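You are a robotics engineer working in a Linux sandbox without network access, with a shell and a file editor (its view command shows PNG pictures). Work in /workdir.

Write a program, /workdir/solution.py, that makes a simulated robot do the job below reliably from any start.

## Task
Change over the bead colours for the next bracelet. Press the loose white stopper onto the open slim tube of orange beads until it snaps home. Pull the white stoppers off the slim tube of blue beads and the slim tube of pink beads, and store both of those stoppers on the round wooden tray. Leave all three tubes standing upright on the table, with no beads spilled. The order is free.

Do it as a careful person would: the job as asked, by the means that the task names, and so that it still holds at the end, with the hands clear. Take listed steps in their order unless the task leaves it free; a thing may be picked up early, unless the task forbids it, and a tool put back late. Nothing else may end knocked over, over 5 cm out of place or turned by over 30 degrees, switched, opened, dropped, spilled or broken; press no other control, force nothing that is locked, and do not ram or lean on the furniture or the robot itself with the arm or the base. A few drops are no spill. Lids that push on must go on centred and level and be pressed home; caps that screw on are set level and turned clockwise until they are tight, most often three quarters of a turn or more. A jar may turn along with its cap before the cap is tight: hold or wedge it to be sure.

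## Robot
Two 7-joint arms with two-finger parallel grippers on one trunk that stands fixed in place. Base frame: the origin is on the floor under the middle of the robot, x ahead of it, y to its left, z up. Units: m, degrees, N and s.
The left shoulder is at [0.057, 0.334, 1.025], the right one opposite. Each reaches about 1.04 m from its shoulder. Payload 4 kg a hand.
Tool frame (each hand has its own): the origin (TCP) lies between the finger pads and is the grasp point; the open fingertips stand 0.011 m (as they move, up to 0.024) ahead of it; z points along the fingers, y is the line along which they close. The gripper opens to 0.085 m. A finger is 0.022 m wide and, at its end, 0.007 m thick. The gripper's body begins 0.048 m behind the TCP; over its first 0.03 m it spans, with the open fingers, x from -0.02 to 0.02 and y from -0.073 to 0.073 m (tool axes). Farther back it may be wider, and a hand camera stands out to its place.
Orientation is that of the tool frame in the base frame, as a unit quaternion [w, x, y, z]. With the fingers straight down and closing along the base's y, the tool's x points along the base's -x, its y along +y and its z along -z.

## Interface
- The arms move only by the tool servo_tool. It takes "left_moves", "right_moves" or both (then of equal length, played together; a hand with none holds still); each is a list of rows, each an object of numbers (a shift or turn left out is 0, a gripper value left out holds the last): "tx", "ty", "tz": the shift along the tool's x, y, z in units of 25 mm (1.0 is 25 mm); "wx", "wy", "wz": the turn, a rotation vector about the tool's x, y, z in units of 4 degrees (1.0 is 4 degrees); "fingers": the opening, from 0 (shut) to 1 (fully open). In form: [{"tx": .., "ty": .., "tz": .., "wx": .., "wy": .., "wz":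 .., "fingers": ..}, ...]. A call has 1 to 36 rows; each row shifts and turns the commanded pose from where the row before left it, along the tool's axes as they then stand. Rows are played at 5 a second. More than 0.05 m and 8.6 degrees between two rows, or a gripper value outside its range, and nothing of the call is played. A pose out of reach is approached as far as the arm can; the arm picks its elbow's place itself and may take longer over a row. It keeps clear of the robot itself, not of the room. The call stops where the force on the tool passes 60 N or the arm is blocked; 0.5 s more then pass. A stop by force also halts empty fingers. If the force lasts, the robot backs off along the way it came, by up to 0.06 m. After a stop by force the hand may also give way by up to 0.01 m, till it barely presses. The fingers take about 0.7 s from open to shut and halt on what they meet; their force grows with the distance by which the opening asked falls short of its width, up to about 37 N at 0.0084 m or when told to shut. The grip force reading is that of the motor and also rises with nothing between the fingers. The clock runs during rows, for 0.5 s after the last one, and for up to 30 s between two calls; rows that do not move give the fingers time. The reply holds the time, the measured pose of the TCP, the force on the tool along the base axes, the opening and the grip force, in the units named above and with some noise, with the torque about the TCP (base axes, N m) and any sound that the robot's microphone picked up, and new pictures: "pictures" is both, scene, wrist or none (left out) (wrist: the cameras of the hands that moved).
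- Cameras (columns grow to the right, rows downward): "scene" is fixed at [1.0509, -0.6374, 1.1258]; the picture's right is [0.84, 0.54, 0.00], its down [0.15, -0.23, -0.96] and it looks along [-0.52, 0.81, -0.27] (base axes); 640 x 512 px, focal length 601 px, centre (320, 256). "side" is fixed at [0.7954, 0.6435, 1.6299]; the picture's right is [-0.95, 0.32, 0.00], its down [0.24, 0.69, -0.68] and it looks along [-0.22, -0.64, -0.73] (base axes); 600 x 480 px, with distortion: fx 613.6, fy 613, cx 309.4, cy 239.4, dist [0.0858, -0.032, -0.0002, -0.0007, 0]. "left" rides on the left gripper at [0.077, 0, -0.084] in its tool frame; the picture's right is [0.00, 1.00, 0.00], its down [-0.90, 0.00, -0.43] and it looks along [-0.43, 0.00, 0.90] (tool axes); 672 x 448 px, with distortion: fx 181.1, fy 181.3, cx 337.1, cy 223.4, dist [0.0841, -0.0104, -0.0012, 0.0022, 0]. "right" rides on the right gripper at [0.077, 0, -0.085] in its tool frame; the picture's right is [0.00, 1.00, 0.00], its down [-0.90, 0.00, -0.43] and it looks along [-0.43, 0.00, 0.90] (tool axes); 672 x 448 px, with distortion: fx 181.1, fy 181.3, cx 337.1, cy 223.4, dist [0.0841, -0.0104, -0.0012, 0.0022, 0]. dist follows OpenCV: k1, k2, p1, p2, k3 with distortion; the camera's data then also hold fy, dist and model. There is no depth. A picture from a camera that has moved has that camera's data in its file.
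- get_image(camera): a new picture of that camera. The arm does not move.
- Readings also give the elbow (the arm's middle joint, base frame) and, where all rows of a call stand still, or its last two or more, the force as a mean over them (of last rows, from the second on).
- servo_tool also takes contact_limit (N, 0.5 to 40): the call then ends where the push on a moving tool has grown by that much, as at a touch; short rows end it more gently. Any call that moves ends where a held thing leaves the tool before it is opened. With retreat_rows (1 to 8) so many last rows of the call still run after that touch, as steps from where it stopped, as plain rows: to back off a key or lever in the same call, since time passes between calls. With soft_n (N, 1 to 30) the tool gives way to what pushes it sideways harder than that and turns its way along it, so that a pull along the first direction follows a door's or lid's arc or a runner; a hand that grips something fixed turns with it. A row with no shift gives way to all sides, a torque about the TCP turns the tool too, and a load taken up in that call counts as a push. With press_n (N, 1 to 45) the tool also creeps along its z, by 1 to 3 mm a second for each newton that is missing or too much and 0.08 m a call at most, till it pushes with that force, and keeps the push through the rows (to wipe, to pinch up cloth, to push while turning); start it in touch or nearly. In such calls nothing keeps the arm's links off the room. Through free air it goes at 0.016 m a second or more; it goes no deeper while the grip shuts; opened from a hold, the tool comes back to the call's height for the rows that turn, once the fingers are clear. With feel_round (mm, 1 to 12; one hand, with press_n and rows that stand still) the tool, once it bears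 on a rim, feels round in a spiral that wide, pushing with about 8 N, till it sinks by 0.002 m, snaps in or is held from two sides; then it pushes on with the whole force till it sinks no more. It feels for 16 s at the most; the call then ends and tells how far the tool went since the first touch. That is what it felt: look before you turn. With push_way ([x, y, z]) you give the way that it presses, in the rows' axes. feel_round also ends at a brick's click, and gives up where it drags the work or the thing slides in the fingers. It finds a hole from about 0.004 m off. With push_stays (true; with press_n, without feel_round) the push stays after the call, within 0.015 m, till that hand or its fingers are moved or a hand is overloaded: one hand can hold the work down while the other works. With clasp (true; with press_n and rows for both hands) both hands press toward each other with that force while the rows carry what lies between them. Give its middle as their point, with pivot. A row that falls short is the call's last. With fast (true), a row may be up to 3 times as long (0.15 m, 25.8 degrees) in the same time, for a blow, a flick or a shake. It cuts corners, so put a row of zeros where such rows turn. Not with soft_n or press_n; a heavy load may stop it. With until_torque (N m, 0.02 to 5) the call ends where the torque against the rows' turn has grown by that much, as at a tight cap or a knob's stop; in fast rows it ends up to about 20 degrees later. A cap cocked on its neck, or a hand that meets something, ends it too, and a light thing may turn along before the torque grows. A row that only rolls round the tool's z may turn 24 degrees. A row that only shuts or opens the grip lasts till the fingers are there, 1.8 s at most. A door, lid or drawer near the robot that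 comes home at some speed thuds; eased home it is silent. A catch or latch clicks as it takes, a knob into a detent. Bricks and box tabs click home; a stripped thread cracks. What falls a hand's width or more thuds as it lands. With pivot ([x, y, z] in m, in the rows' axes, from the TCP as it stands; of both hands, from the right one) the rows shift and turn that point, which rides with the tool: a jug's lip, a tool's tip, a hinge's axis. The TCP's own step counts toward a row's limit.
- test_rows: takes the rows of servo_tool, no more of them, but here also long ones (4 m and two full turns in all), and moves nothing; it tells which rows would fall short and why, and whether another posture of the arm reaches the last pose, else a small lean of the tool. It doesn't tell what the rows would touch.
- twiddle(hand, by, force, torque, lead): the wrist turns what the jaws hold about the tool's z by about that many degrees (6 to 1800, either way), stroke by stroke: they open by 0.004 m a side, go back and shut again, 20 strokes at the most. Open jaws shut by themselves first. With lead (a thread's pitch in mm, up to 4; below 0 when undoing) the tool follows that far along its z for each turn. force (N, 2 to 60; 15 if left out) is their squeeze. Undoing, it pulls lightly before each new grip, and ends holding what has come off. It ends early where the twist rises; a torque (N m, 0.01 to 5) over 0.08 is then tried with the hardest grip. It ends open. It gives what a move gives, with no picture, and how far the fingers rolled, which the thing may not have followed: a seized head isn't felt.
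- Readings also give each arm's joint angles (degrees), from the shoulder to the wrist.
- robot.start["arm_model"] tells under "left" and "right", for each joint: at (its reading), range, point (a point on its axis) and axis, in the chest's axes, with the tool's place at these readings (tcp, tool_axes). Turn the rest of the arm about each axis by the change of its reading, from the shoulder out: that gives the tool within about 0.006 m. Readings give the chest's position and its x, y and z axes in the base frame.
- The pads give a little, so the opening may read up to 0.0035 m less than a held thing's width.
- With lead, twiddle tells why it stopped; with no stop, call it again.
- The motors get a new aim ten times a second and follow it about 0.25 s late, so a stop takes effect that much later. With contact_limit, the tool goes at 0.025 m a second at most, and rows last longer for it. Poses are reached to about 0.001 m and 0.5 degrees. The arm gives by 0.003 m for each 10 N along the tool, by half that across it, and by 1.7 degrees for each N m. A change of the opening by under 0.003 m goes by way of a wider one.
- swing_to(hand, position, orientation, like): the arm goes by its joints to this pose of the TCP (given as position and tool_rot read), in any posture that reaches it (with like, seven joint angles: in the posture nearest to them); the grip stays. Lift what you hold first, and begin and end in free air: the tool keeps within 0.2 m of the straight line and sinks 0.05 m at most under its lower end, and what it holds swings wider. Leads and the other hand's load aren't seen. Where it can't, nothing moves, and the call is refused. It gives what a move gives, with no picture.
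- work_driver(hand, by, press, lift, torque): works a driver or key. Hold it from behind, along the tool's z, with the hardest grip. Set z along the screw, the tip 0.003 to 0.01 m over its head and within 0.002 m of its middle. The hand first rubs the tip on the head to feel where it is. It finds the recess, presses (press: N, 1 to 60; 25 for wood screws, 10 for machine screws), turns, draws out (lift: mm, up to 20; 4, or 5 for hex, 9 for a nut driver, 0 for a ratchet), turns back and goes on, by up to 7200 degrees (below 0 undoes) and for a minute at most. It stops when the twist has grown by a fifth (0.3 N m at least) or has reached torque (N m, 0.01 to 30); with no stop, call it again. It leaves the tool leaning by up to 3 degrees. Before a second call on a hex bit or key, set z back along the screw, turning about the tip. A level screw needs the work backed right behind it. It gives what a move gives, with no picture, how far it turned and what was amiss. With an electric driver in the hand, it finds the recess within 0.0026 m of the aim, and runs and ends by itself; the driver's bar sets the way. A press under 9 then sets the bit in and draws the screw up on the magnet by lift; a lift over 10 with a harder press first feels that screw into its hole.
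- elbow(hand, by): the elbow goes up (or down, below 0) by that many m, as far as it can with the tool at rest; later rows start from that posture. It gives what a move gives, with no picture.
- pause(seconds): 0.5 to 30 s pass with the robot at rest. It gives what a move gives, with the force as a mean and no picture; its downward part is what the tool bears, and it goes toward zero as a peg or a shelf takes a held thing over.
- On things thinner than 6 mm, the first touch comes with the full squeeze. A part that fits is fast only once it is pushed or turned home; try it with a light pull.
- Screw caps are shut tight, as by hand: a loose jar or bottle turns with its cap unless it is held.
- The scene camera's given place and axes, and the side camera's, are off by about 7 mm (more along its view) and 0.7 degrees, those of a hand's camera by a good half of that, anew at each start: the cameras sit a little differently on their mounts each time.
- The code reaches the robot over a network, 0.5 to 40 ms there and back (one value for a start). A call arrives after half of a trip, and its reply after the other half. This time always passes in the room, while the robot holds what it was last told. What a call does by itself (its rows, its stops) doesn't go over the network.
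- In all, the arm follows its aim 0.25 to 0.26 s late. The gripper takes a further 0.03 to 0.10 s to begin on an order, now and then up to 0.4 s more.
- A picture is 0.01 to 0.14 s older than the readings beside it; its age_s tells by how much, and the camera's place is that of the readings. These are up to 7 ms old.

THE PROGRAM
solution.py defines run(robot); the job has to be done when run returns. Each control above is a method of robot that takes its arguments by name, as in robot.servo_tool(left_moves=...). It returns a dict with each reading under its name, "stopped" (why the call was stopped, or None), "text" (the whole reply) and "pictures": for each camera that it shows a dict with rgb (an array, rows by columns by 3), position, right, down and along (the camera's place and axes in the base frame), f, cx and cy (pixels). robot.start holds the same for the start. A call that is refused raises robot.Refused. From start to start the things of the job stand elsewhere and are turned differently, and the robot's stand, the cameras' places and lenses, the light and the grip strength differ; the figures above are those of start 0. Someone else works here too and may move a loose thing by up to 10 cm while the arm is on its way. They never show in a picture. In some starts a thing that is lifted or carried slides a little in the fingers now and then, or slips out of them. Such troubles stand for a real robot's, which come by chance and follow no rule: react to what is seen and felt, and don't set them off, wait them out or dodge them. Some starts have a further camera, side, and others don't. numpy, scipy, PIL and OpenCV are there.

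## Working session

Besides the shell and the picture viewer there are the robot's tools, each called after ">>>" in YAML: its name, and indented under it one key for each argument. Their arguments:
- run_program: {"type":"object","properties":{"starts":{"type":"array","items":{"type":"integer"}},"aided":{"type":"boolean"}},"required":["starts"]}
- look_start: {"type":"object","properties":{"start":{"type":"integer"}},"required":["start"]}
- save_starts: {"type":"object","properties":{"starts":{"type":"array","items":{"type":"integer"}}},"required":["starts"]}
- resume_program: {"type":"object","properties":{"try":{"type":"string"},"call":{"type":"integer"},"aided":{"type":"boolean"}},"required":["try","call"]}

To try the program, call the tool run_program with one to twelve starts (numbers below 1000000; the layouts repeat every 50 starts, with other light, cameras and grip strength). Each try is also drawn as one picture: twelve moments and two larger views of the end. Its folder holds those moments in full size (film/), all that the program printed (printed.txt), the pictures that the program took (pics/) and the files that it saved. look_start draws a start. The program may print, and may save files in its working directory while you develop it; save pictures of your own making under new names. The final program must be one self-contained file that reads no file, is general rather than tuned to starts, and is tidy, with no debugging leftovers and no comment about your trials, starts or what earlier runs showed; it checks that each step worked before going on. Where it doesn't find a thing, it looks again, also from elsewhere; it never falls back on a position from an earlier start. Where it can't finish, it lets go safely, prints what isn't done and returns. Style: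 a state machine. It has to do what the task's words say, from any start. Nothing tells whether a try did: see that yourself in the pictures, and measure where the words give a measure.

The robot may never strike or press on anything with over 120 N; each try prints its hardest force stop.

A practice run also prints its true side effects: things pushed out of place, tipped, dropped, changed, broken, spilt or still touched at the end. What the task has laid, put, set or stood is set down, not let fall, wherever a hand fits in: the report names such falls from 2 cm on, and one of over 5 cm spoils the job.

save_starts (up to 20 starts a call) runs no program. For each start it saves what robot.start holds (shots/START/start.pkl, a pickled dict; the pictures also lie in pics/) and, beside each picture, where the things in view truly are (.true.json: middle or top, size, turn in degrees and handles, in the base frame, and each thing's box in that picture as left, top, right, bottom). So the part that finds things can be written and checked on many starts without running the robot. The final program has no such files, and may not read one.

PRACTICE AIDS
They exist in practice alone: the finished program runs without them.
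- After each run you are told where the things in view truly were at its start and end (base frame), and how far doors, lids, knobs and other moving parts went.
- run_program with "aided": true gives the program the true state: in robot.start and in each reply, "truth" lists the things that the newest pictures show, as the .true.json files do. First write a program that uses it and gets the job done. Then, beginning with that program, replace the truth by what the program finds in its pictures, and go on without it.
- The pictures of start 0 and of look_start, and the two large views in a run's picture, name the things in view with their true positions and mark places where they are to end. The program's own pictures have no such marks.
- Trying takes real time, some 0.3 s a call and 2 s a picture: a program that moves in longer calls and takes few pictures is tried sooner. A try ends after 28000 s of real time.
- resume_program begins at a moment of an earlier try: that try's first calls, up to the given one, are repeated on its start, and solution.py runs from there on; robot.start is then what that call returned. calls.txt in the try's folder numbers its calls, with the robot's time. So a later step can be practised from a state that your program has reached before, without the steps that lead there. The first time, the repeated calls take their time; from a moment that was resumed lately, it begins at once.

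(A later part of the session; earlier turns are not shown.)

```bash
cd /workdir/dev; cat p3_rig.py v1_view.py v2_tubes.py
```

```text
# ------------------------------------------------------------------ driving the arms

class Setback(Exception):
    """A step did not go as planned."""


POSTURE = [-30.0, 35.0, -40.0, 110.0, 0.0, 0.0, 0.0]  # joint angles with the elbow up and the wrist unwound
POSTURE_ROLL = 35.0                                   # the last joint's angle in that posture at the first outlook
FAST, STEADY, SLOW, GENTLE, CREEP = 0.040, 0.022, 0.008, 0.004, 0.0015  # strides of one row
ROW_KEYS = ("tx", "ty", "tz", "wx", "wy", "wz")
MOST_ROWS = 36


class Rig:
    """The two arms, with the pose that each was last told to take."""

    def __init__(self, robot):
        self.robot = robot
        self.reading = dict(robot.start)
        self.sounds = ""
        self.aim, self.pose = {}, {}
        self.edge = 0.0  # x of the table's near edge, once it is known
        for hand in HANDS:
            self.adopt(hand)

    def note(self, reply):
        """Keep a call's readings and what was heard; the reason is returned if it was cut short."""
        self.reading.update(reply)
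        self.sounds += " ".join(line for line in reply["text"].splitlines() if line.startswith("heard"))
        return reply["stopped"]

    def measured(self, hand):
        w, x, y, z = self.reading[f"{hand}_tool_rot"]
        return np.array(self.reading[f"{hand}_position"]), Rotation.from_quat([x, y, z, w]).as_matrix()

    def width(self, hand):
        return self.reading[f"{hand}_width"]

    def force(self, hand):
        return np.linalg.norm(self.reading[f"{hand}_force"])

    def loaded(self, hand):
        return self.width(hand) < 0.023

    def kept_over_table(self, hand, pose):
        """A pose, moved forward if need be so that what the hand holds is well over the table."""
        return shifted(pose, [max(self.edge + 0.1 - pose[0], 0.0) * self.loaded(hand), 0.0, 0.0])

    def adopt(self, hand):
        """Go on from where the hand really is."""
        position, turn = self.aim[hand] = self.measured(hand)
        heading = math.degrees(math.atan2(turn[0, 1], -turn[1, 1]))
        lean = math.degrees(math.atan2(turn[2, 0], -turn[2, 2]))
        self.pose[hand] = np.array([*position, heading, lean])

    def settle(self, hand, pose):
        self.pose[hand], self.aim[hand] = pose, (pose[:3], axes(pose))

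    def rows(self, hand, poses):
        position, turn = self.aim[hand]
        rows = []
        for pose in poses:
            shift = turn.T @ (pose[:3] - position) / 0.025
            spin = np.degrees(Rotation.from_matrix(turn.T @ axes(pose)).as_rotvec()) / 4
            rows.append(dict(zip(ROW_KEYS, map(float, [*shift, *spin]))))
            position, turn = pose[:3], axes(pose)
        return rows

    def straighten(self, hand):
        """Take out a roll that a knock has left in a hand, if it is too large to go along with the next step."""
        row = self.rows(hand, [self.pose[hand]])[0]
        turn = math.hypot(*row.values())
        if turn > 0.35:
            count = math.ceil(turn / 2)
            rows = [{key: value / count for key, value in row.items()}] * count
            self.note(self.robot.servo_tool(**{f"{hand}_moves": rows}))
            self.settle(hand, self.pose[hand])

    def play(self, paths, openings=None, **options):
        """Play the hands' poses together; the reason is returned if that was cut short."""
        total = max(map(len, paths.values()))
        for hand in paths:
            self.straighten(hand)
        for first in range(0, total, MOST_ROWS):
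            parts = {hand: padded(poses, 0, total)[first:first + MOST_ROWS] for hand, poses in paths.items()}
            moves = {f"{hand}_moves": self.rows(hand, part) for hand, part in parts.items()}
            for hand, opening in (openings or {}).items():
                moves[f"{hand}_moves"][0]["fingers"] = opening / FULL_OPENING
            stopped = self.note(self.robot.servo_tool(**moves, **options))
            for hand, part in parts.items():
                self.settle(hand, part[-1])
                if stopped or "press_n" in options:
                    self.adopt(hand)
            if stopped:
                return stopped
        return None

    def follow(self, paths, openings=None):
        """Play the hands' poses and make sure that they got there."""
        for tolerance in (0.003, 0.003, 0.008):
            stopped = self.play(paths, openings)
            if stopped:
                raise Setback(stopped)
            goals = {hand: poses[-1] for hand, poses in paths.items()
                     if np.linalg.norm(self.measured(hand)[0] - poses[-1, :3]) > tolerance}
            if not goals:
                return
            for hand in goals:
                self.adopt(hand)
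            paths, openings = {hand: steps([self.pose[hand], goal], SLOW) for hand, goal in goals.items()}, None
        raise Setback("an arm fell short")

    def move(self, ways, stride):
        """Take each hand through its poses in straight lines."""
        self.follow({hand: steps([self.pose[hand], *way], stride) for hand, way in ways.items()})

    def feel_toward(self, hand, pose, stride, limit):
        """Go to a pose, but stop at a touch; the reason is returned if it stopped."""
        return self.play({hand: steps([self.pose[hand], pose], stride)}, contact_limit=limit)

    def push_down(self, hand, force, along=(0.0, 0.0), **options):
        """Press straight down, standing still or moving a level way."""
        pose = self.pose[hand]
        poses = steps([pose, shifted(pose, [*along, 0.0])], GENTLE)
        self.play({hand: padded(poses, 0, max(len(poses), 6))},
                  press_n=force, push_way=(axes(pose).T @ -UP).tolist(), **options)

    def grip(self, hand, *openings):
        """Set the fingers to one opening after another; the last width is returned."""
        rows = [{"fingers": opening / FULL_OPENING} for opening in openings]
        if self.note(self.robot.servo_tool(**{f"{hand}_moves": rows})):
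            self.adopt(hand)
        return self.width(hand)

    def swing(self, hand, pose):
        """Bring an arm to a pose by its joints, into the working posture if it can."""
        x, y, z, w = map(float, Rotation.from_matrix(axes(pose)).as_quat())
        goal = {"hand": hand, "position": pose[:3].tolist(), "orientation": [w, x, y, z]}
        for posture in ({"like": POSTURE}, {}):
            try:
                stopped = self.note(self.robot.swing_to(**goal, **posture))
            except self.robot.Refused:
                continue
            if not stopped:
                self.settle(hand, pose)
                return
            self.adopt(hand)

    def routes(self, goals):
        """Paths for both hands to their goals that keep the arms apart: direct ones first, then by way of the sides."""
        strides = {hand: STEADY if self.loaded(hand) else FAST for hand in HANDS}
        vias = {hand: self.kept_over_table(hand, (OUTLOOKS[0] if self.loaded(hand) else ASIDE)[hand]) for hand in HANDS}
        needed = min(ARMS_APART, gap_between_arms({hand: self.pose[hand][None] for hand in HANDS}) - 0.005)
        for detour in ([], [HOLDER], [UPPER], HANDS):
            paths = {hand: bowed_steps(hand, [self.pose[hand], *[vias[hand]] * (hand in detour), goal], strides[hand])
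                     for hand, goal in goals.items()}
            if min(spare_reach(hand, paths[hand]).min() for hand in HANDS) < -0.01:
                continue
            for wait, late in itertools.product((0, 4, 8, 16, 32), HANDS):
                total = max(len(paths[late]) + wait, len(paths[OTHER[late]]))
                timed = {hand: padded(np.vstack([self.pose[hand], paths[hand]]), wait * (hand == late), total + 1)[1:]
                         for hand in HANDS}
                if gap_between_arms(timed) > needed:
                    yield timed
                    break

    def out_of_reach(self, paths, ways):
        """The hands that could not take their paths and go through their ways and back with some roll to spare."""
        moves, longest = {}, 2 * max(map(len, ways.values())) - 1
        for hand, way in ways.items():
            kept = np.linspace(0, len(paths[hand]) - 1, 14).round().astype(int)
            poses = np.vstack([paths[hand][kept], padded(np.vstack([way, way[-2::-1]]), 0, longest)])
            moves[f"{hand}_moves"] = self.rows(hand, poses) + [{"wz": 3.0}, {"wz": -6.0}]
        text = self.robot.test_rows(**moves)["text"]
        return [hand for hand in HANDS if f"{hand} hand would fall short" in text]

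    def freshen(self, hand):
        """At the first outlook, swing an empty hand whose wrist has wound up back into the working posture."""
        if abs(self.reading[f"{hand}_joint angles"][-1] - POSTURE_ROLL) > 60 and not self.loaded(hand):
            self.swing(hand, self.pose[hand])

    def unwind(self, hand):
        """Take an arm back to the first outlook, clear of the other, for a fresh beginning."""
        goals = {hand: self.kept_over_table(hand, OUTLOOKS[0][hand]), OTHER[hand]: ASIDE[OTHER[hand]]}
        paths = next(self.routes(goals), None)
        if paths is not None and not self.play(paths):
            self.freshen(hand)

    def go_over(self, ways, openings=None):
        """Bring hands to the tops of their ways and an idle one aside; those that can't do theirs are returned."""
        ways, short = {hand: ways.get(hand, ASIDE[hand][None]) for hand in HANDS}, list(HANDS)
        for may_unwind in (True, False):
            for paths in self.routes({hand: way[0] for hand, way in ways.items()}):
                stuck = self.out_of_reach(paths, ways)
                if not stuck:
                    self.follow(paths, openings)
                    return []
                short = min(short, stuck, key=len)
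            for hand in short * may_unwind:
                self.unwind(hand)
        return short


# ------------------------------------------------------------------ pictures

def pick(image, pixels):
    """The image's values at fractional pixels; zero outside it."""
    flat = pixels.reshape(-1, 2).astype(np.float32)
    grid = np.resize(flat, (-(-len(flat) // 1024), 1024, 2))
    values = cv2.remap(image, grid, None, cv2.INTER_LINEAR).reshape(-1, *image.shape[2:])
    return values[:len(flat)].reshape(*pixels.shape[:-1], *image.shape[2:])


def polish(cost, start, step, tolerance):
    """A nearby minimum of a cost."""
    simplex = np.vstack([start, start + np.diag(np.broadcast_to(step, len(start)))])
    return minimize(cost, start, method="Nelder-Mead",
                    options={"initial_simplex": simplex, "xatol": tolerance, "fatol": math.inf}).x


IVORY = np.array([1.0, 0.992, 0.968], np.float32)  # white plastic, against the table top


class View:
    """A picture with its camera; colours are scaled so that the table top is white, and what is overexposed ivory."""

    def __init__(self, picture, offset=(0.0, 0.0, 0.0)):
        self.turn = np.column_stack([picture["right"], picture["down"], picture["along"]])
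        self.position = picture["position"] + self.turn @ offset
        self.focal = np.array([picture["f"], picture.get("fy", picture["f"])])
        self.centre = np.array([picture["cx"], picture["cy"]])
        self.lens = np.array(picture.get("dist", [0.0] * 5), float)
        rgb = picture["rgb"].astype(np.float32)
        area = np.array(list(itertools.product(np.arange(0.55, 1.0, 0.01), np.arange(-0.5, 0.5, 0.01), [TABLE])))
        samples = pick(rgb, self.project(area))
        samples = samples[samples.min(1) > 0.45 * np.percentile(rgb.min(2), 90)]
        scaled = rgb / np.median(samples if len(samples) else rgb.reshape(-1, 3), axis=0).astype(np.float32)
        self.rgb = np.where(rgb > 250, (scaled / IVORY).max(2, keepdims=True) * IVORY, scaled)
        self.grey = self.rgb.mean(2)

    def project(self, points):
        """The pixels at which points show; those out of sight fall outside the picture."""
        local = (points - self.position) @ self.turn
        x, y = np.moveaxis(local[..., :2] / np.maximum(local[..., 2:], 1e-6), -1, 0).clip(-2.2, 2.2)
        k1, k2, p1, p2, k3 = self.lens
        r2 = np.minimum(x * x + y * y, 4.84)
        gain = 1 + r2 * (k1 + r2 * (k2 + r2 * k3))
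        bent = np.stack([x * gain + 2 * p1 * x * y + p2 * (r2 + 2 * x * x),
                         y * gain + 2 * p2 * x * y + p1 * (r2 + 2 * y * y)], -1)
        return np.where(local[..., 2:] > 0.01, bent * self.focal + self.centre, -99.0)


def camera_offset(picture, tcp, turn, opening):
    """Where a hand camera really sits, in its own axes, from how it shows the finger pads."""
    half, tip = opening / 2, fingertip(opening)
    back, inner, outer = tip - 0.0375, half + 0.0015, half + 0.0075
    edges = np.array([  # from, to, and the way from the darker to the lighter side
        [(0.011, outer, back + 0.002), (0.011, outer, tip - 0.012), (0, -1, 0)],
        [(0.011, inner, back + 0.002), (0.011, inner, tip - 0.002), (0, 1, 0)],
        [(0.011, inner + 0.001, back), (0.011, outer - 0.001, back), (0, 0, 1)],
        [(0.009, half, tip), (-0.009, half, tip), (0, -1, 0)],
        [(-0.011, half, tip - 0.002), (-0.011, half, back + 0.002), (0, -1, 0)]])
    edges = np.concatenate([edges, edges * [1, -1, 1]])
    along = np.linspace(edges[:, 0], edges[:, 1], 12)
    sides = tcp + np.array([along + 0.0006 * edges[:, 2], along - 0.0006 * edges[:, 2]]) @ turn.T
    view = View(picture)
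    shade = cv2.GaussianBlur(np.log(view.grey + 0.1), (0, 0), 0.7)

    def mismatch(offsets):
        lighter, darker = pick(shade, view.project(sides[:, None] - (offsets @ view.turn.T)[:, None, None]))
        return -(lighter - darker).mean((1, 2))

    across = np.arange(-0.009, 0.0091, 0.001)
    offsets = np.array(list(itertools.product(across, across, np.arange(-0.012, 0.0121, 0.003))))
    return polish(lambda offset: mismatch(offset[None])[0], offsets[mismatch(offsets).argmin()], 0.001, 5e-5)


class Eyes:
    """The two hand cameras; each is aligned on its own fingers in its first picture."""

    def __init__(self, rig):
        self.rig = rig
        self.offsets = {}

    def view(self, hand):
        picture = self.rig.robot.get_image(camera=hand)["pictures"][hand]
        if hand not in self.offsets:
            self.offsets[hand] = camera_offset(picture, *self.rig.measured(hand), self.rig.width(hand))
        return View(picture, self.offsets[hand])

    def views(self):
        return {hand: self.view(hand) for hand in HANDS}


# ------------------------------------------------------------------ finding the tubes

BEADS = {"orange": (0.81, 0.52, 0.37), "blue": (0.37, 0.46, 0.66), "pink": (0.74, 0.49, 0.60)}
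BEADS_R = 0.007


def dye(view, colour):
    """How strongly each pixel shows a colour's hue: 0 for grey or another hue, 1 for that colour."""
    tint = np.array(colour, np.float32) - np.mean(colour, dtype=np.float32)
    along = view.rgb @ tint / (tint @ tint)
    aside = view.rgb @ np.cross(tint, np.ones(3, np.float32)) / (tint @ tint * 3 ** 0.5)
    return np.clip(along - 2.5 * np.maximum(np.abs(aside) - 0.1, 0), 0, 1.2).astype(np.float32)


def column_contrast(view, image, xy, gap):
    """The step in an image across the left, right, foot and top of a bead column at each place."""
    outline = np.array([  # bearing from the side that faces the camera, height
        [(90, height) for height in (0.004, 0.010, 0.016, 0.022, 0.028)],
        [(-90, height) for height in (0.004, 0.010, 0.016, 0.022, 0.028)],
        [(bearing, 0.0037) for bearing in (-50, -25, 0, 25, 50)],
        [(bearing, 0.033) for bearing in (140, 160, 180, 200, 220)]])
    to_camera = view.position[:2] - xy
    outward = unit(np.degrees(np.arctan2(to_camera[:, 1], to_camera[:, 0]))[:, None, None] + outline[..., 0])
    edge = at_height(xy, TABLE)[:, None, None] + outline[..., 1:] * UP + BEADS_R * outward
    across = gap * (outward + np.array([0, 0, -1, 2.5])[:, None, None] * UP)
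    return (pick(image, view.project(edge - across)) - pick(image, view.project(edge + across))).mean(-1)


def find_tube(views, colour, centre, reach, barred=()):
    """The place within reach that looks most like a tube of that colour, and its score in each view."""
    images = [dye(view, BEADS[colour]) for view in views]
    places = grid_round(centre, reach, 0.0025)
    tinted = np.max([pick(image, view.project(at_height(places, TABLE + 0.015)))
                     for view, image in zip(views, images)], 0) > 0.3
    for place in barred:
        tinted &= np.linalg.norm(places - place, axis=1) > 0.03
    places = places[tinted]
    if not len(places):
        return None, np.zeros(len(views))

    def scores(xy):
        contrast = np.array([column_contrast(view, image, xy, 0.0035) for view, image in zip(views, images)])
        return np.maximum(contrast.min(-1) + contrast.mean(-1), 0) / 2

    best = places[scores(places).sum(0).argmax()]
    score = scores(best[None])[:, 0]
    clear = [(view, image) for view, image, value in zip(views, images, score) if value >= 0.6 * score.max()]

    def blur(xy):
        return -sum(column_contrast(view, image, xy[None], 0.0014)[0, :3].sum() for view, image in clear)

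    return polish(blur, best, 0.001, 1e-4), score
```

```bash
cd /workdir/dev; cat v3_stopper.py v4_tray.py
```

```text
# ------------------------------------------------------------------ finding a stopper

RESTS = [(0.0, 0.0), (180.0, 0.0), *itertools.product((47.5, 94.0), np.arange(0.0, 360.0, 15.0))]
CELL, WINDOW = 0.0007, 24  # a patch round a stopper: its cells' size, and their number from middle to edge


def rest_height(tilt):
    """How high the middle of the head is when a stopper rests at a tilt."""
    cos, sin = math.cos(math.radians(tilt)), math.sin(math.radians(tilt))
    return max((HEAD_H / 2 + PLUG_H) * cos + PLUG_R * sin, HEAD_H / 2 * abs(cos) + HEAD_R * sin)


def facing(view, points):
    """Unit vectors across, up and along the lines of sight to points."""
    along = points - view.position
    along /= np.linalg.norm(along, axis=-1, keepdims=True)
    across = np.cross(along, UP + 1e-3)
    across /= np.linalg.norm(across, axis=-1, keepdims=True)
    return across, np.cross(across, along), along


def round_about(view, image, points, radius, count=8):
    """An image's values on a circle round each point, as the camera faces it."""
    across, upward, _ = facing(view, points)
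    circle = radius * unit(np.linspace(0, 360, count, endpoint=False))[:, :2]
    return pick(image, view.project(points[:, None] + circle @ np.stack([across, upward], 1)))


def pale(view):
    """Where a picture shows something as light and colourless as the table or a stopper."""
    return ((view.grey > 0.5) & (np.ptp(view.rgb, axis=2) < 0.1)).astype(np.float32)


def warm_spots(view, points, tubes):
    """How much warmer and lighter than the table round it each point is, as white plastic is; NaN if hidden."""
    warmth = view.rgb[..., 0] - view.rgb[..., 2] + 0.08 * view.grey
    plain = cv2.erode(pale(view), np.ones((3, 3)))
    around = round_about(view, np.dstack([warmth * plain, plain]), points, 0.018, 12).mean(1)
    within = round_about(view, np.dstack([warmth, plain, view.grey]), points, 0.004, 4)
    spots = within[..., 0].mean(1) - around[:, 0] / (around[:, 1] + 1e-6)
    spots *= (within[..., 1].min(1) > 0.9) * np.clip(2 * around[:, 1] - 0.5, 0, 1)
    hidden = within[..., 2].min(1) < 0.45
    for xy in tubes:
        for top in at_height(xy, TABLE) + np.linspace(0.01, 0.085, 6)[:, None] * UP:
            hidden |= rod_distance(top[None], view.position[None], points)[:, 0] < 0.017
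    return np.where(hidden, np.nan, spots)


def stopper_sightings(views, scene):
    """The few places on the table that stand out most like a stopper, with their strengths."""
    places = grid_round(np.array([scene.edge + 0.15, 0.0]), 0.54, 0.003)
    places = places[places[:, 0] > scene.edge]
    if scene.tray is not None:
        places = places[np.linalg.norm(places - scene.tray, axis=1) > TRAY_R + 0.003]
    spots = np.array([warm_spots(view, at_height(places, TABLE + 0.009), scene.tubes.values()) for view in views])
    seen = np.isfinite(spots)
    weakest = np.where(seen, spots, 1).min(0)
    strength = (weakest + np.nansum(spots, 0) / len(views)) / 2 * seen.any(0)
    sightings = []
    while strength.max() > 0.012 and len(sightings) < 6:
        best = strength.argmax()
        sightings.append((places[best], strength[best]))
        strength[np.linalg.norm(places - places[best], axis=1) < 0.025] = 0
    return sightings


def cast(origins, ray, axis, radius, low, high):
    """Where parallel rays enter a cylinder (infinity if they miss it), and its normals there."""
    height, rise = origins @ axis, ray @ axis + 1e-9
    radial, sweep = origins - height[..., None] * axis, ray - rise * axis
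    middle = -(radial @ sweep) / (sweep @ sweep + 1e-12)
    inside = radius ** 2 - ((radial + middle[..., None] * sweep) ** 2).sum(-1)
    half = np.sqrt(np.maximum(inside, 0) / (sweep @ sweep + 1e-12))
    first, last = np.sort([(low - height) / rise, (high - height) / rise], axis=0)
    entry = np.maximum(middle - half, first)
    normal = np.where((first > middle - half)[..., None], -np.sign(rise) * axis,
                      (radial + entry[..., None] * sweep) / radius)
    return np.where((inside > 0) & (entry < np.minimum(middle + half, last)), entry, np.inf), normal


def without_shading(patch):
    return patch - cv2.GaussianBlur(patch, (0, 0), 0.003 / CELL, borderType=cv2.BORDER_REPLICATE)


def stopper_layers(frame, tilt, bearing, blur):
    """Patches that add up to a stopper's look under any light, when its top leans by tilt toward a bearing."""
    across, upward, ray = frame
    line = np.arange(-2 * WINDOW - 0.5, 2 * WINDOW + 1) * CELL / 2
    origins = line[:, None, None] * upward + line[:, None] * across
    axis = UP * math.cos(math.radians(tilt)) + unit(np.float64(bearing)) * math.sin(math.radians(tilt))
    head, head_normal = cast(origins, ray, axis, HEAD_R, -HEAD_H / 2, HEAD_H / 2)
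    plug, plug_normal = cast(origins, ray, axis, PLUG_R, -HEAD_H / 2 - PLUG_H, 0.0)
    body = np.isfinite(np.minimum(head, plug))
    points = origins + np.where(body, np.minimum(head, plug), 0)[..., None] * ray
    normal = np.where((head < plug)[..., None], head_normal, plug_normal)
    height = points @ axis
    nook = np.hypot(np.linalg.norm(points - height[..., None] * axis, axis=-1) - PLUG_R, height + HEAD_H / 2)
    flat = origins @ np.column_stack([across, upward]) / HEAD_R
    lit = np.dstack([body, normal, np.exp(-(nook / 0.002) ** 2), flat])
    shadow = np.exp(-(flat ** 2).sum(-1, keepdims=True) / 2.5) * np.dstack([~body, flat])
    layers = np.dstack([lit * body[..., None], shadow * ~body[..., None]]).astype(np.float32)
    layers = layers.reshape(2 * WINDOW + 1, 2, 2 * WINDOW + 1, 2, -1).mean((1, 3))
    return without_shading(cv2.GaussianBlur(layers, (0, 0), blur / CELL))


def match_stopper(view, xy, reach, rests=RESTS):
    """For each way of resting: how well it explains the picture within reach of a place, and where."""
    centre = np.append(xy, TABLE + 0.008)
    frame = across, upward, _ = facing(view, centre)
    slack = round(reach / CELL)
    line = np.arange(-WINDOW - slack, WINDOW + slack + 1) * CELL
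    pixels = view.project(centre + line[:, None, None] * upward + line[:, None] * across)
    pixel = CELL * len(line) / math.sqrt(1 + abs(np.linalg.det(pixels[[-1, 0], [0, -1]] - pixels[0, 0])))
    patch = pick(view.rgb, pixels)
    foreign = (patch.max(2) < 0.42) | (np.ptp(patch, axis=2) > 0.17)
    foreign = ndimage.binary_dilation(foreign, iterations=min(math.ceil(1.5 * pixel / CELL), WINDOW))
    if foreign.mean() > 0.7:
        return np.zeros(len(rests)), np.tile(xy, (len(rests), 1))
    nearest = ndimage.distance_transform_edt(foreign, return_distances=False, return_indices=True)
    disc = np.hypot(*np.mgrid[-WINDOW:WINDOW + 1, -WINDOW:WINDOW + 1]) <= WINDOW - 2
    windows = sliding_window_view(without_shading(patch.mean(2)[tuple(nearest)]), disc.shape)[..., disc]
    energy = disc.sum() * (windows.var(-1) + 0.005 ** 2)
    fits, places = [], []
    for tilt, bearing in rests:
        layers = stopper_layers(frame, tilt, bearing, 0.7 * pixel)[disc]
        layers -= layers.mean(0)
        gram = layers.T @ layers + 0.05 * np.eye(layers.shape[1], dtype=np.float32)
        explained = ((windows @ (layers @ np.linalg.inv(np.linalg.cholesky(gram)).T)) ** 2).sum(-1) / energy
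        peak = np.array(np.unravel_index(explained.argmax(), explained.shape))
        sight = centre + CELL * (peak - slack) @ [upward, across] - view.position
        places.append((view.position + sight * (TABLE + rest_height(tilt) - view.position[2]) / sight[2])[:2])
        fits.append(-math.log(1 - explained.max()))
    return np.array(fits), np.array(places)


def likeliest_rest(evidence):
    """The tilt and bearing that the summed matches speak for."""
    tilts, bearings = np.array(RESTS).T
    tilt = float(tilts[evidence.argmax()])
    x, y, _ = (np.exp(4 * (evidence - evidence.max())) * (tilts == tilt)) @ unit(bearings)
    return tilt, math.degrees(math.atan2(y, x))


# ------------------------------------------------------------------ finding the tray and what else is about

def brown(view):
    """Where a picture shows the tray's dark, reddish wood."""
    red, green, blue = np.moveaxis(view.rgb, 2, 0)
    return ((red < 0.68) & (red - green > 0.07) & (np.abs(green - blue) < 0.75 * (red - green))).astype(np.float32)


def find_tray(views, centre, reach):
    """The place within reach that looks most like the tray's middle, and its best score (1 at most)."""
    woods = [brown(view) for view in views]
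    radii = TRAY_R + np.array([-0.012, -0.007, -0.002, 0.002, 0.007, 0.012])
    circles = radii[:, None, None] * unit(np.linspace(0, 360, 24, endpoint=False))
    for step in (0.01, 0.0015):
        places = grid_round(centre, reach, step)
        points = at_height(places, TABLE + 0.009)[:, None, None] + circles
        scores = np.array([pick(wood, view.project(points)).mean(-1) @ np.sign(TRAY_R - radii) / 3
                           for view, wood in zip(views, woods)])
        best = (scores ** 3).sum(0).argmax()
        centre, reach = places[best], 0.02
    return centre, scores[:, best].max()


def whiteness(view, xy, height, radius):
    """The share of a ball of that radius over each place that shows as white."""
    white = ((view.grey > 0.7) & (np.ptp(view.rgb, axis=2) < 0.13)).astype(np.float32)
    points = at_height(xy, TABLE + height)
    outer, inner = round_about(view, white, points, radius, 12), round_about(view, white, points, radius / 2)
    return (outer.mean(1) + inner.mean(1)) / 2


def find_vase(views, tray):
    """Where the white vase stands in the tray, or None."""
    places = grid_round(tray, TRAY_R - 0.022, 0.002)
    shares = np.mean([whiteness(view, places, 0.022, 0.015) for view in views], 0)
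    return places[shares >= shares.max() - 0.05].mean(0) if shares.max() > 0.5 else None


def tray_contents(view, tray, vase):
    """The cells of the tray's floor that are covered, and the places of the stoppers among them."""
    cells = grid_round(tray, TRAY_R - 0.009, 0.003)
    points = at_height(cells, TABLE + 0.011)
    covered = (pick(brown(view), view.project(points)) < 0.3) & (pick(view.grey, view.project(points)) > 0.45)
    shares = whiteness(view, cells, 0.012, 0.006)
    for height in np.linspace(0.02, 0.07, 4) if vase is not None else ():
        shares *= rod_distance(at_height(vase, TABLE + height)[None], view.position[None], points)[:, 0] > 0.021
    stoppers = []
    while shares.max() > 0.85:
        patch = np.linalg.norm(cells - cells[shares.argmax()], axis=1) < 0.014
        stoppers.append(cells[patch & (shares > 0.85)].mean(0))
        shares[np.linalg.norm(cells - stoppers[-1], axis=1) < 0.014] = 0
    return cells[covered], stoppers


def table_map(views, known):
    """A tree of the cells that are not bare table, leaving out those round known places; and the near edge's x."""
    cells = np.dstack(np.meshgrid(np.arange(0.25, 1.2, 0.006), np.arange(-0.7, 0.7, 0.006), indexing="ij"))
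    points = at_height(cells, TABLE + 0.003)
    bare = np.any([pick(pale(view), view.project(points)) > 0.5 for view in views], 0)
    first = np.argmax(bare[:, np.abs(cells[0, :, 1]) < 0.3].mean(1) > 0.7)
    for xy in known:
        bare |= np.linalg.norm(cells - xy, axis=-1) < 0.022
    bare[:first] = False
    return cKDTree(cells[~bare]), cells[first, 0, 0]


def shows_stopper(view, xy):
    """Whether the top of a tube has the warm white of a stopper."""
    places = at_height(grid_round(xy, 0.005, 0.0025), MOUTH + 0.007)
    within = round_about(view, view.rgb, places, 0.004, 6)
    warmth = within[..., 0] - within[..., 2] + 0.08 * (within.mean(2) - 1)
    white = (np.ptp(within, axis=2).max(1) < 0.12) & (within.min((1, 2)) > 0.6)
    return np.any(white & (np.median(warmth, axis=1) > 0.015))
```

```bash
cd /workdir/dev; sed -n 1,300p m1_job.py
```

```text
# ------------------------------------------------------------------ the state machine

class State(Enum):
    WAKE = auto()      # bring the arms into their working posture
    SURVEY = auto()    # find the tubes and the tray
    CHOOSE = auto()    # decide what the stopper in turn needs next
    SCOUT = auto()     # see where the tray has room
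    FIND = auto()      # look for a stopper that lies loose
    INSPECT = auto()   # go to it and see how it lies
    PICK = auto()      # pick it up
    TURN = auto()      # or turn a fallen one toward upright
    DRAG = auto()      # or draw it out from beside something
    FETCH = auto()     # take the orange tube's stopper off the tray, if it has fallen there
    LAY_DOWN = auto()  # put it on an open part of the table, to grip it anew
    SHIFT = auto()     # move a tube a little, to make room for the hands
    HOLD = auto()      # take hold of a tube
    PRESS = auto()     # press the stopper home
    PULL = auto()      # pull the stopper off
    STORE = auto()     # set it down on the tray
    WITHDRAW = auto()  # let go of any tube and bring the hands up
    RECOVER = auto()   # the same after a setback, then look at everything again
    CHECK = auto()     # see that the result holds, with the hands clear
    DONE = auto()


class Where(Enum):
    """Where a tube's stopper is."""
    TABLE = auto()
    HAND = auto()
    TUBE = auto()  # on its tube: still to be pulled off, or to be pressed home
    TRAY = auto()  # on the tray, where it does not belong
    HOME = auto()


GOALS = {"orange": "the orange tube's stopper is pressed home",
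         "blue": "the blue tube's stopper is on the tray",
         "pink": "the pink tube's stopper is on the tray"}
MOST_ROUNDS, MOST_STRIKES = 45, 4  # choices for one stopper; setbacks with no choice in between
MOST_MISSES = 3                    # looks at one place where a stopper seems to be
SURE_SIGHTING, FAINT_SIGHTING = 0.036, 0.018
Berth = namedtuple("Berth", "lane count")                # the way to a free spot of the tray; stoppers already there
Grip = namedtuple("Grip", "hand lean width level head")  # head: where the stopper's head is in the tool frame

# Two ways to pull a stopper off, tried by turns. A deep pinch carries it more safely, but the pads then
# lie along the tube as well and must squeeze only lightly until they are clear of it.
Tug = namedtuple("Tug", "depth opening limit")
TUGS = Tug(DEEP_GRIP, 0.017, 9.0), Tug(0.001, 0.0, 18.0)
HOLD_DOWN = 0.004  # the holding hand aims this much lower, so that the tube stays on the table


class Job:
    """Each state is the method of that name; it returns the next state or raises a Setback."""

    def __init__(self, robot):
        self.rig = Rig(robot)
        self.eyes = Eyes(self.rig)
        self.scene = Scene()
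        self.todo = list(COLOURS)
        self.where = {"orange": Where.TABLE, "blue": Where.TUBE, "pink": Where.TUBE}
        self.rounds = self.strikes = 0
        self.dead_ends = 0      # ways that were out of reach since a stopper was last gripped
        self.lanes = {}         # for each hand that is down: its lane and the opening to leave with
        self.grip = None        # the hold on a stopper, while a hand has one
        self.grasp = self.stance = self.move = self.berth = None
        self.tugs = TUGS
        self.evidence = None    # how well each of RESTS matches the loose stopper
        self.untouched = True   # the loose stopper has not been handled yet
        self.last_place = None  # where the stopper in turn last left a hand
        self.decoys = []        # places where something looked like a moved tube
        self.misses = []        # places where a stopper was expected in vain

    def run(self):
        state = State.WAKE
        while state is not State.DONE:
            try:
                state = getattr(self, state.name.lower())()
            except (Setback, self.rig.robot.Refused) as setback:
                print(f"{state.name}: {setback}")
                self.strikes += 1
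                state = State.RECOVER if self.strikes <= MOST_STRIKES else State.DONE
        self.report()

    def report(self):
        undone = [GOALS[colour] for colour in COLOURS if self.where[colour] is not Where.HOME]
        undone += [f"the {colour} tube is seen standing" for colour in COLOURS if colour not in self.scene.tubes]
        print("Not done: " + "; ".join(undone) if undone else "The job is done.")

    @property
    def colour(self):
        """The tube whose stopper is in turn."""
        return self.todo[0]

    # -------------------------------------------------------------- looking about and deciding

    def wake(self):
        for hand in HANDS:
            self.rig.swing(hand, OUTLOOKS[0][hand])
        return State.SURVEY

    def survey(self):
        scene, middle = self.scene, np.array([0.72, 0.0])
        tubes, tray, vase, overview = {}, None, None, None
        for views in self.outlooks():
            overview = overview or views
            for colour in set(COLOURS) - set(tubes):
                xy, scores = find_tube(views, colour, middle, 0.56)
                unmoved = xy is not None and np.linalg.norm(xy - scene.tubes.get(colour, np.inf)) < 0.015
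                if scores.sum() > (0.55 if unmoved else 0.85):
                    tubes[colour] = xy
            xy, score = find_tray(views, middle, 0.5)
            if tray is None and score > 0.4:
                tray, vase = xy, find_vase(views, xy)
            if len(tubes) == len(COLOURS) and tray is not None:
                break
        scene.tubes, scene.tray, scene.vase, self.berth = tubes, tray, vase, None
        scene.covered, scene.edge = table_map(overview, tubes.values())
        self.rig.edge = scene.edge
        return State.CHOOSE

    def choose(self):
        self.strikes = 0
        if not self.todo:
            return State.CHECK
        scene, colour, where = self.scene, self.colour, self.where[self.colour]
        at_tube = colour == "orange" or where is Where.TUBE
        self.rounds += 1
        if where is Where.HOME:
            return self.next_stopper()
        if self.rounds > MOST_ROUNDS:
            return self.give_up("too many attempts")
        if (at_tube and colour not in scene.tubes) or (colour != "orange" and scene.tray is None):
            return self.give_up("its tube or the tray is nowhere to be seen")
        if where is Where.TRAY:
            return State.FETCH
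        if where is Where.TABLE and scene.loose is None:
            return State.FIND
        if colour != "orange" and self.berth is None:
            return State.SCOUT
        if where is Where.HAND and (self.grip.hand != UPPER or self.dead_ends > 1 or (at_tube and not self.grip.level)):
            return State.LAY_DOWN
        if at_tube:
            self.stance, room = best_stance(scene, colour, [self.grip.lean] if self.grip else PINCH_LEANS)
            if self.grip is None and self.plan_shift(lambda then: best_stance(then, colour)[1], ENOUGH, SCANT):
                return State.SHIFT
            if room < SCANT:
                return State.LAY_DOWN if self.grip else self.clear_way()
        if where is Where.TABLE:
            return self.plan_grasp()
        return State.HOLD if at_tube else State.STORE

    def plan_shift(self, room_in, *needs):
        """Whether shifting a tube would give one of the needed rooms, the first if it can."""
        present = room_in(self.scene)
        moves = (best_shift(self.scene, room_in, needed + 0.002) for needed in needs if present < needed)
        self.move = next(filter(None, moves), None)
        return self.move is not None

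    def clear_way(self):
        """No one shift gives room at the tube in turn: first make room for a hand to move that tube itself."""
        if self.plan_shift(lambda then: room_to_hold(then, self.colour), 2 * ENOUGH, ENOUGH):
            return State.SHIFT
        return self.give_up("no room at its tube")

    def plan_grasp(self):
        """Choose the most useful kind of grasp that there is room for."""
        scene = self.scene
        tilt, bearing = likeliest_rest(self.evidence)
        if self.colour != "orange":
            kinds = [plain_grasps([UPPER], (55.0, 45.0, 25.0), LOW_GRIP)]
        elif tilt == 0:
            leans = [lean for lean in PINCH_LEANS
                     if lean == self.stance.pinch[1] or best_stance(scene, "orange", [lean])[1] >= ENOUGH]
            kinds = [plain_grasps([UPPER], leans, LOW_GRIP)]
        else:
            full, half = ((60.0, -15.0), (55.0, -20.0)), ((55.0, 8.0), (40.0, -7.0))
            swings = [full] * (tilt > 90) + [half] * (tilt < 180)
            kinds = [turning_grasps(tilt, bearing, leans) for leans in swings]
        anyhow = plain_grasps(HANDS, (55.0, 30.0, 10.0, -10.0), LOW_GRIP)
        for grasps, needed in [*zip(kinds, itertools.repeat(0.008)), (anyhow, LEAST_ROOM)]:
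            self.grasp, room = best_grasp(scene, scene.loose, grasps, bearing if 0 < tilt < 180 else None)
            if room >= needed:
                return State.INSPECT
        if self.plan_shift(lambda then: best_grasp(then, scene.loose, anyhow)[1], ENOUGH):
            return State.SHIFT
        self.grasp, room = best_grasp(scene, scene.loose, plain_grasps(HANDS, (45.0, 30.0), HIGH_TOUCH))
        if room >= SCANT:
            return State.INSPECT
        self.misses += [scene.loose] * MOST_MISSES
        return State.FIND

    def next_stopper(self):
        self.todo.pop(0)
        self.rounds, self.last_place, self.berth, self.tugs = 0, None, None, TUGS
        self.scene.loose, self.scene.failed = None, {hand: [] for hand in HANDS}
        return State.CHOOSE

    def give_up(self, reason):
        if self.grip and self.rounds <= MOST_ROUNDS + MOST_STRIKES:
            self.rounds = max(self.rounds, MOST_ROUNDS)
            return State.LAY_DOWN
        print(f"Giving up on the {self.colour} tube's stopper: {reason}")
        return State.DONE if self.grip else self.next_stopper()

    def scout(self):
        count = len(self.look_at_tray())
        way, room = best_tray_lane(self.scene, more_to_come=len(self.todo) > 1)
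        if room >= LEAST_ROOM:
            self.berth = Berth(way, count)
            return State.CHOOSE
        if self.grip:
            return State.LAY_DOWN
        if self.plan_shift(lambda then: best_tray_lane(then, more_to_come=False)[1], SCANT):
            return State.SHIFT
        raise Setback("no free spot on the tray")

    def find(self):
        scene, best = self.scene, (FAINT_SIGHTING, None, None)
        for number, views in enumerate(self.outlooks()):
            for xy, strength in stopper_sightings(views, scene):
                matches = [match_stopper(view, xy, 0.006)[0] for view in views]
                misses = sum(np.linalg.norm(xy - miss) < 0.02 for miss in self.misses)
                likely = self.last_place is not None and np.linalg.norm(xy - self.last_place) < 0.15
                merit = strength * np.max(matches) * 1.5 ** (likely - misses) * (misses < MOST_MISSES)
                if merit > best[0]:
                    best = merit, xy, np.sum(matches, 0)
            if best[0] > SURE_SIGHTING:
                break
            if number == 0 and self.found_off_table():
                return State.CHOOSE
        _, scene.loose, self.evidence = best
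        if scene.loose is None:
            return self.give_up("it is nowhere to be seen")
        self.evidence[0] += 0.6 * self.untouched
        return State.CHOOSE

    def found_off_table(self):
        """Whether the stopper in turn has come to rest on the tray or on its own tube."""
        if self.scene.tray is not None and len(self.look_at_tray()) > self.stored():
            self.where[self.colour] = Where.TRAY if self.colour == "orange" else Where.HOME
        elif self.colour in self.scene.tubes and self.is_stoppered(self.colour):
            self.where[self.colour] = Where.TUBE
        return self.where[self.colour] is not Where.TABLE

    def check(self):
        self.survey()
        if self.where["orange"] is Where.HOME and "orange" in self.scene.tubes and not self.is_stoppered("orange"):
            self.where["orange"] = Where.TABLE
            self.todo.append("orange")
            return State.CHOOSE
        self.rig.go_over({})
        return State.DONE

    # -------------------------------------------------------------- handling a loose stopper

    def inspect(self):
        scene, hand = self.scene, self.grasp.hand
        tilt, bearing = likeliest_rest(self.evidence)
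        self.go_over({hand: np.vstack(grasp_lanes(self.grasp, scene.loose))}, {hand: PINCH_OPENING})
        views = self.eyes.views()
        self.confirm_surroundings(views)
        self.sight_loose(views[hand], 0.014)
        self.descend({hand: (grasp_lanes(self.grasp, scene.loose)[0], PINCH_OPENING)}, "loose")
        self.sight_loose(self.eyes.view(hand), 0.007)
        seen_tilt, seen_bearing = likeliest_rest(self.evidence)
        if self.grasp.z > TABLE + LOW_GRIP:
            return State.DRAG
        if self.colour == "orange" and (seen_tilt != tilt or abs(wrapped(seen_bearing - bearing)) > 12):
            return State.WITHDRAW
        self.lanes[hand] = grasp_lanes(self.grasp, scene.loose)[0], PINCH_OPENING
        return State.PICK if self.grasp.pick == self.grasp.put else State.TURN

    def sight_loose(self, view, reach):
        """Refine the loose stopper's place and rest from a close view."""
        matches, places = match_stopper(view, self.scene.loose, reach)
        warmth = warm_spots(view, at_height(places[[matches.argmax()]], TABLE + 0.009), [])[0]
        if matches.max() < 0.8 or not warmth > 0.01:
            self.misses.append(self.scene.loose)
            self.scene.loose = None
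            raise Setback("no stopper where one was seen")
        self.evidence = self.evidence + matches
        self.scene.loose = places[self.evidence.argmax()]

    def pick(self):
        hand, heading, lean, _, z = self.grasp
        near, there = pinch_lane(self.scene.loose, z, heading, lean)[1:]
        xy, self.scene.loose, self.untouched = self.scene.loose, None, False
        self.rig.move({hand: [near]}, SLOW)
        level = likeliest_rest(self.evidence)[0] == 0 and lean in PINCH_LEANS
        self.pinch(hand, there, np.append(xy, TABLE + rest_height(0)), level)
        self.where[self.colour] = Where.HAND
        self.rig.move({hand: [near]}, SLOW)
        return State.WITHDRAW

    def turn(self):
        hand, heading, _, lean, z = self.grasp
        near, there = pinch_lane(self.scene.loose, z, heading, lean)[1:]
        self.pick()
        self.rig.move({hand: [near]}, SLOW)
```

```bash
cd /workdir/dev; sed -n 300,600p m1_job.py
```

```text
        self.rig.move({hand: [near]}, SLOW)
        self.set_down(there, PINCH_OPENING)
        self.rig.move({hand: [near]}, SLOW)
        return State.WITHDRAW

    def drag(self):
        rig, (hand, heading, lean, _, _) = self.rig, self.grasp
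        xy, self.scene.loose, self.untouched = self.scene.loose, None, False
        touch = pose_with([-0.011, 0.0, fingertip(0.0)], [*xy, TABLE + 0.006], heading, lean)
        rig.grip(hand, 0.0)
        rig.move({hand: [shifted(touch, 0.024 * UP)]}, SLOW)
        if rig.feel_toward(hand, touch, CREEP, 3.0):
            rig.push_down(hand, 3, along=best_drag(self.scene, xy))
        rig.move({hand: [shifted(rig.pose[hand], 0.025 * UP)]}, SLOW)
        self.last_place = xy
        return State.WITHDRAW

    def fetch(self):
        self.where[self.colour] = Where.TABLE
        for xy in self.look_at_tray():
            plan = best_fetch(self.scene, xy)
            if plan:
                hand, way = plan
                self.go_over({hand: way}, {hand: FETCH_OPENING})
                self.descend({hand: (way, FETCH_OPENING)})
                self.pinch(hand, way[2], np.append(xy, TABLE + TRAY_FLOOR + rest_height(0)), level=False)
                self.where[self.colour] = Where.HAND
                return State.WITHDRAW
        return self.give_up("it can't be taken off the tray")

    def lay_down(self):
        hand = self.grip.hand
        way = best_resting_lane(self.scene, hand, self.grip.lean)
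        if way is None:
            raise Setback("no open spot on the table")
        self.go_over({hand: way})
        self.confirm_surroundings(self.eyes.views())
        self.descend({hand: (way, PINCH_OPENING)})
        self.set_down(way[2], PINCH_OPENING)
        return State.WITHDRAW

    def store(self):
        (way, before), self.berth = self.berth, None
        self.go_over({UPPER: way})
        self.confirm_surroundings(self.eyes.views())
        self.descend({UPPER: (way, RELEASE_OPENING)})
        tray, score = find_tray([self.eyes.view(UPPER)], self.scene.tray, 0.03)
        if score < 0.25 or np.linalg.norm(tray - self.scene.tray) > 0.008:
            raise Setback("the tray is not where it was")
        self.set_down(way[2], RELEASE_OPENING)
        self.withdraw()
        if len(self.look_at_tray()) > before:
            self.where[self.colour] = Where.HOME
        return State.CHOOSE

    # -------------------------------------------------------------- working at a tube

    def shift(self):
        rig, (colour, hand, hold, goal) = self.rig, self.move
        self.take_tube(colour, hand, lambda xy: {hand: hold_lane(xy, *hold)})
        way, opening = self.lanes[hand]
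        raised = shifted(way[2], 0.003 * UP)
        carry = steps([way[2], raised, shifted(raised, [*(goal - self.scene.tubes[colour]), 0])], GENTLE)
        stopped = rig.play({hand: carry})
        rig.feel_toward(hand, shifted(rig.pose[hand], -0.005 * UP), CREEP, 3.0)
        self.lanes[hand] = shifted(way, [*(rig.pose[hand] - way[2])[:2], 0]), opening
        if stopped:
            raise Setback(stopped)
        self.withdraw()
        return State.SURVEY

    def hold(self):
        self.take_tube(self.colour, HOLDER, lambda xy: stance_lanes(self.stance, xy))
        return State.PRESS if self.colour == "orange" else State.PULL

    def press(self):
        rig, way = self.rig, self.lanes[UPPER][0]
        mouth = np.append(self.scene.tubes["orange"], MOUTH)
        carried, rig.sounds = self.grip is not None, ""
        if not carried:
            self.pinch(UPPER, shifted(way[2], (DEEP_GRIP + 0.002) * UP), mouth + (0.001 + HEAD_H / 2) * UP, level=True)
        for spiral in (4, 7) if carried else ():
            if not self.grip_is_firm():
                break
            for _ in range(2):
                miss = mouth + (0.005 + rest_height(0)) * UP - self.head_place()
                rig.move({UPPER: [shifted(rig.pose[UPPER], miss)]}, SLOW)
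            rig.push_down(UPPER, 20, feel_round=spiral)
            if "snap" in rig.sounds or self.plug_depth() > 0.002:
                break
        if "snap" not in rig.sounds and rig.width(UPPER) > LEAST_WIDTH:
            if self.plug_depth() < 0.002:
                self.grip = self.grip._replace(level=False)
                return State.WITHDRAW
            rig.push_down(UPPER, 30)
        self.release(PINCH_OPENING)
        rig.move({UPPER: way[1:2]}, SLOW)
        if "snap" in rig.sounds:
            self.where["orange"] = Where.HOME
        else:
            self.where["orange"] = Where.TUBE if shows_stopper(self.eyes.view(HOLDER), mouth[:2]) else Where.TABLE
        return State.WITHDRAW

    def pull(self):
        rig, xy, way = self.rig, self.scene.tubes[self.colour], self.lanes[UPPER][0]
        tug, self.tugs = self.tugs[0], self.tugs[::-1]
        there = shifted(way[2], (DEEP_GRIP - tug.depth) * UP)
        rig.play({HOLDER: shifted(rig.pose[HOLDER], -HOLD_DOWN * UP)[None]})
        self.pinch(UPPER, there, np.append(xy, MOUTH + HEAD_H / 2), level=True, opening=tug.opening)
        stopped = rig.feel_toward(UPPER, way[1], GENTLE, tug.limit)
        if not stopped and rig.force(UPPER) < 3.0 and rig.grip(UPPER, 0.0) > LEAST_WIDTH:
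            self.where[self.colour] = Where.HAND
            return State.WITHDRAW
        if rig.width(UPPER) > max(LEAST_WIDTH, tug.opening + 0.001):
            rig.feel_toward(UPPER, there, GENTLE, 15.0)
        self.release(PINCH_OPENING)
        rig.move({UPPER: way[1:2]}, SLOW)
        if not shows_stopper(self.eyes.view(HOLDER), xy):
            self.where[self.colour] = Where.TABLE
        return State.WITHDRAW

    def withdraw(self):
        rig = self.rig
        self.notice_loss()
        for hand in sorted(self.lanes, key=HANDS.index):
            way, opening = self.lanes[hand]
            if rig.width(hand) < opening - 0.004 and not (self.grip and self.grip.hand == hand):
                rig.grip(hand, 0.024, (0.024 + opening) / 2, opening)
            if rig.pose[hand][2] < way[1, 2] + 0.01 and np.abs(rig.pose[hand] - way[1]).max() > 0.003:
                rig.move({hand: way[1:2]}, SLOW)
        if self.lanes:
            rig.move({hand: way[:1] for hand, (way, _) in self.lanes.items()}, STEADY)
        self.lanes = {}
        self.notice_loss()
        return State.CHOOSE

    def recover(self):
        if not self.notice_loss():
            for hand, (way, _) in self.lanes.items():
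                self.scene.failed[hand].append(way[2])
        self.withdraw()
        return State.SURVEY

    # -------------------------------------------------------------- steps that the states share

    def outlooks(self):
        """Go from one outlook to the next, and give both cameras' views from each."""
        rig = self.rig
        for poses in OUTLOOKS:
            short = rig.go_over({hand: rig.kept_over_table(hand, pose)[None] for hand, pose in poses.items()})
            for hand in HANDS if poses is OUTLOOKS[0] and not short else ():
                rig.freshen(hand)
            yield list(self.eyes.views().values())

    def go_over(self, ways, openings=None):
        """Hover over the ways; one that can't be taken is not chosen again."""
        short = self.rig.go_over(ways, openings)
        for hand in set(short) & set(ways):
            self.scene.failed[hand].append(ways[hand][-1])
        if short:
            self.dead_ends += 1
            raise Setback("out of reach")

    def descend(self, lanes, *but):
        """Come down the lanes to just short of their ends, if they are still clear."""
        for hand, (way, opening) in lanes.items():
            if self.scene.margins(hand, way, opening, self.scene.obstacles(*but))[0] < 0.002:
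                self.scene.failed[hand].append(way[2])
                raise Setback("the way down is not clear")
        self.lanes = lanes
        self.rig.move({hand: way[:2] for hand, (way, _) in lanes.items()}, STEADY)

    def confirm_surroundings(self, views):
        """Make sure that no tube, nor the tray, shows somewhere else than it was last seen."""
        views, scene = list(views.values()), self.scene
        for colour, xy in scene.tubes.items():
            if find_tube(views, colour, xy, 0.02)[1].max() < 0.4:
                there, scores = find_tube(views, colour, xy, 0.13, self.decoys)
                if scores.max() > 0.6:
                    self.decoys.append(there)
                    raise Setback(f"the {colour} tube may have been moved")
        if scene.tray is not None:
            tray, score = find_tray(views, scene.tray, 0.13)
            if score > 0.4 and np.linalg.norm(tray - scene.tray) > 0.035:
                raise Setback("the tray has been moved")

    def is_stoppered(self, colour):
        """Look at the top of a tube from close by."""
        hand, pose = tube_lookout(self.scene.tubes[colour])
        self.go_over({hand: pose[None]})
        return shows_stopper(self.eyes.view(hand), self.scene.tubes[colour])

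    def stored(self):
        return sum(self.where[colour] is Where.HOME for colour in ("blue", "pink"))

    def look_at_tray(self):
        """Look down on the tray, note its place and what covers it, and return the places of the stoppers on it."""
        scene = self.scene
        self.go_over({UPPER: np.array([[*(scene.tray - 0.135 * unit(-50.0)[:2]), HOVER_Z, -50.0, 42.0]])})
        view = self.eyes.view(UPPER)
        tray, score = find_tray([view], scene.tray, 0.13)
        if score < 0.5 or np.linalg.norm(tray - scene.tray) > 0.025:
            raise Setback("the tray is not where it was")
        scene.tray, scene.vase = tray, find_vase([view], tray)
        scene.on_tray, stoppers = tray_contents(view, tray, scene.vase)
        return stoppers

    def take_tube(self, colour, hand, lanes_at):
        """Come down beside a tube, correcting by sight, and shut a hand round it."""
        rig, scene = self.rig, self.scene

        def sight(view, reach):
            xy, scores = find_tube([view], colour, scene.tubes[colour], reach)
            if scores.max() < 0.45:
                scene.failed[hand].append(lanes_at(scene.tubes[colour])[hand][2])
                raise Setback(f"the {colour} tube is not where it was")
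            scene.tubes[colour] = xy
            return {each: (way, HOLD_OPENING if each == hand else PINCH_OPENING) for each, way in lanes_at(xy).items()}

        self.go_over(lanes_at(scene.tubes[colour]), {hand: HOLD_OPENING})
        views = self.eyes.views()
        self.confirm_surroundings(views)
        self.descend(sight(views[hand], 0.025), colour)
        self.lanes = sight(self.eyes.view(hand), 0.012)
        rig.move({each: way[1:2] for each, (way, _) in self.lanes.items()}, SLOW)
        rig.move({hand: self.lanes[hand][0][2:]}, SLOW)
        if not 0.015 < rig.grip(hand, 0.030, 0.022, 0.0) < 0.022:
            raise Setback("the fingers found no tube")
        position, turn = rig.measured(hand)
        across = turn[:2, 1]
        scene.tubes[colour] = scene.tubes[colour] + across * (across @ (position[:2] - scene.tubes[colour]))

    def pinch(self, hand, pose, head, level, opening=0.0):
        """Come down round a stopper, whose head is at a known place, and shut the fingers on it toward an opening."""
        rig, (_, wide) = self.rig, self.lanes[hand]
        if abs(rig.width(hand) - wide) > 0.003:
            rig.grip(hand, wide)
        stopped = rig.feel_toward(hand, pose, GENTLE, 5.0)
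        if stopped:
            raise Setback(stopped)
        if not max(LEAST_WIDTH, opening + 0.001) < rig.grip(hand, 0.028, 0.022, opening) < 0.024:
            self.where[self.colour] = Where.TABLE
            raise Setback("the fingers found no stopper")
        position, turn = rig.measured(hand)
        self.grip = Grip(hand, pose[4], rig.width(hand), level, turn.T @ (head - position) * [1, 0, 1])
        self.dead_ends = 0

    def head_place(self):
        position, turn = self.rig.measured(self.grip.hand)
        return position + turn @ self.grip.head

    def plug_depth(self):
        """How far the held stopper's plug is below the mouth of a tube."""
        return MOUTH + rest_height(0) - self.head_place()[2]

    def grip_is_firm(self):
        """A stopper that has slid in the fingers lets them shut a little further."""
        return self.rig.width(self.grip.hand) > self.grip.width - 0.0008

    def notice_loss(self):
        """Whether the stopper has left the fingers; it is then to be looked for."""
        lost = self.grip is not None and self.rig.width(self.grip.hand) < LEAST_WIDTH
        if lost:
            self.release(PINCH_OPENING)
        return lost

    def release(self, opening):
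        hand, self.grip = self.grip.hand, None
        self.last_place = self.rig.pose[hand][:2]
        if self.where[self.colour] is Where.HAND:
            self.where[self.colour] = Where.TABLE
        self.rig.grip(hand, 0.024, (0.024 + opening) / 2, opening)

    def set_down(self, pose, opening):
        """Lower the held stopper until it or the fingers touch, and let go."""
        hand = self.grip.hand
        self.rig.move({hand: [shifted(pose, 0.014 * UP)]}, SLOW)
        self.rig.feel_toward(hand, shifted(pose, -0.001 * UP), CREEP, 3.0)
        self.release(opening)


def run(robot):
    Job(robot).run()
```

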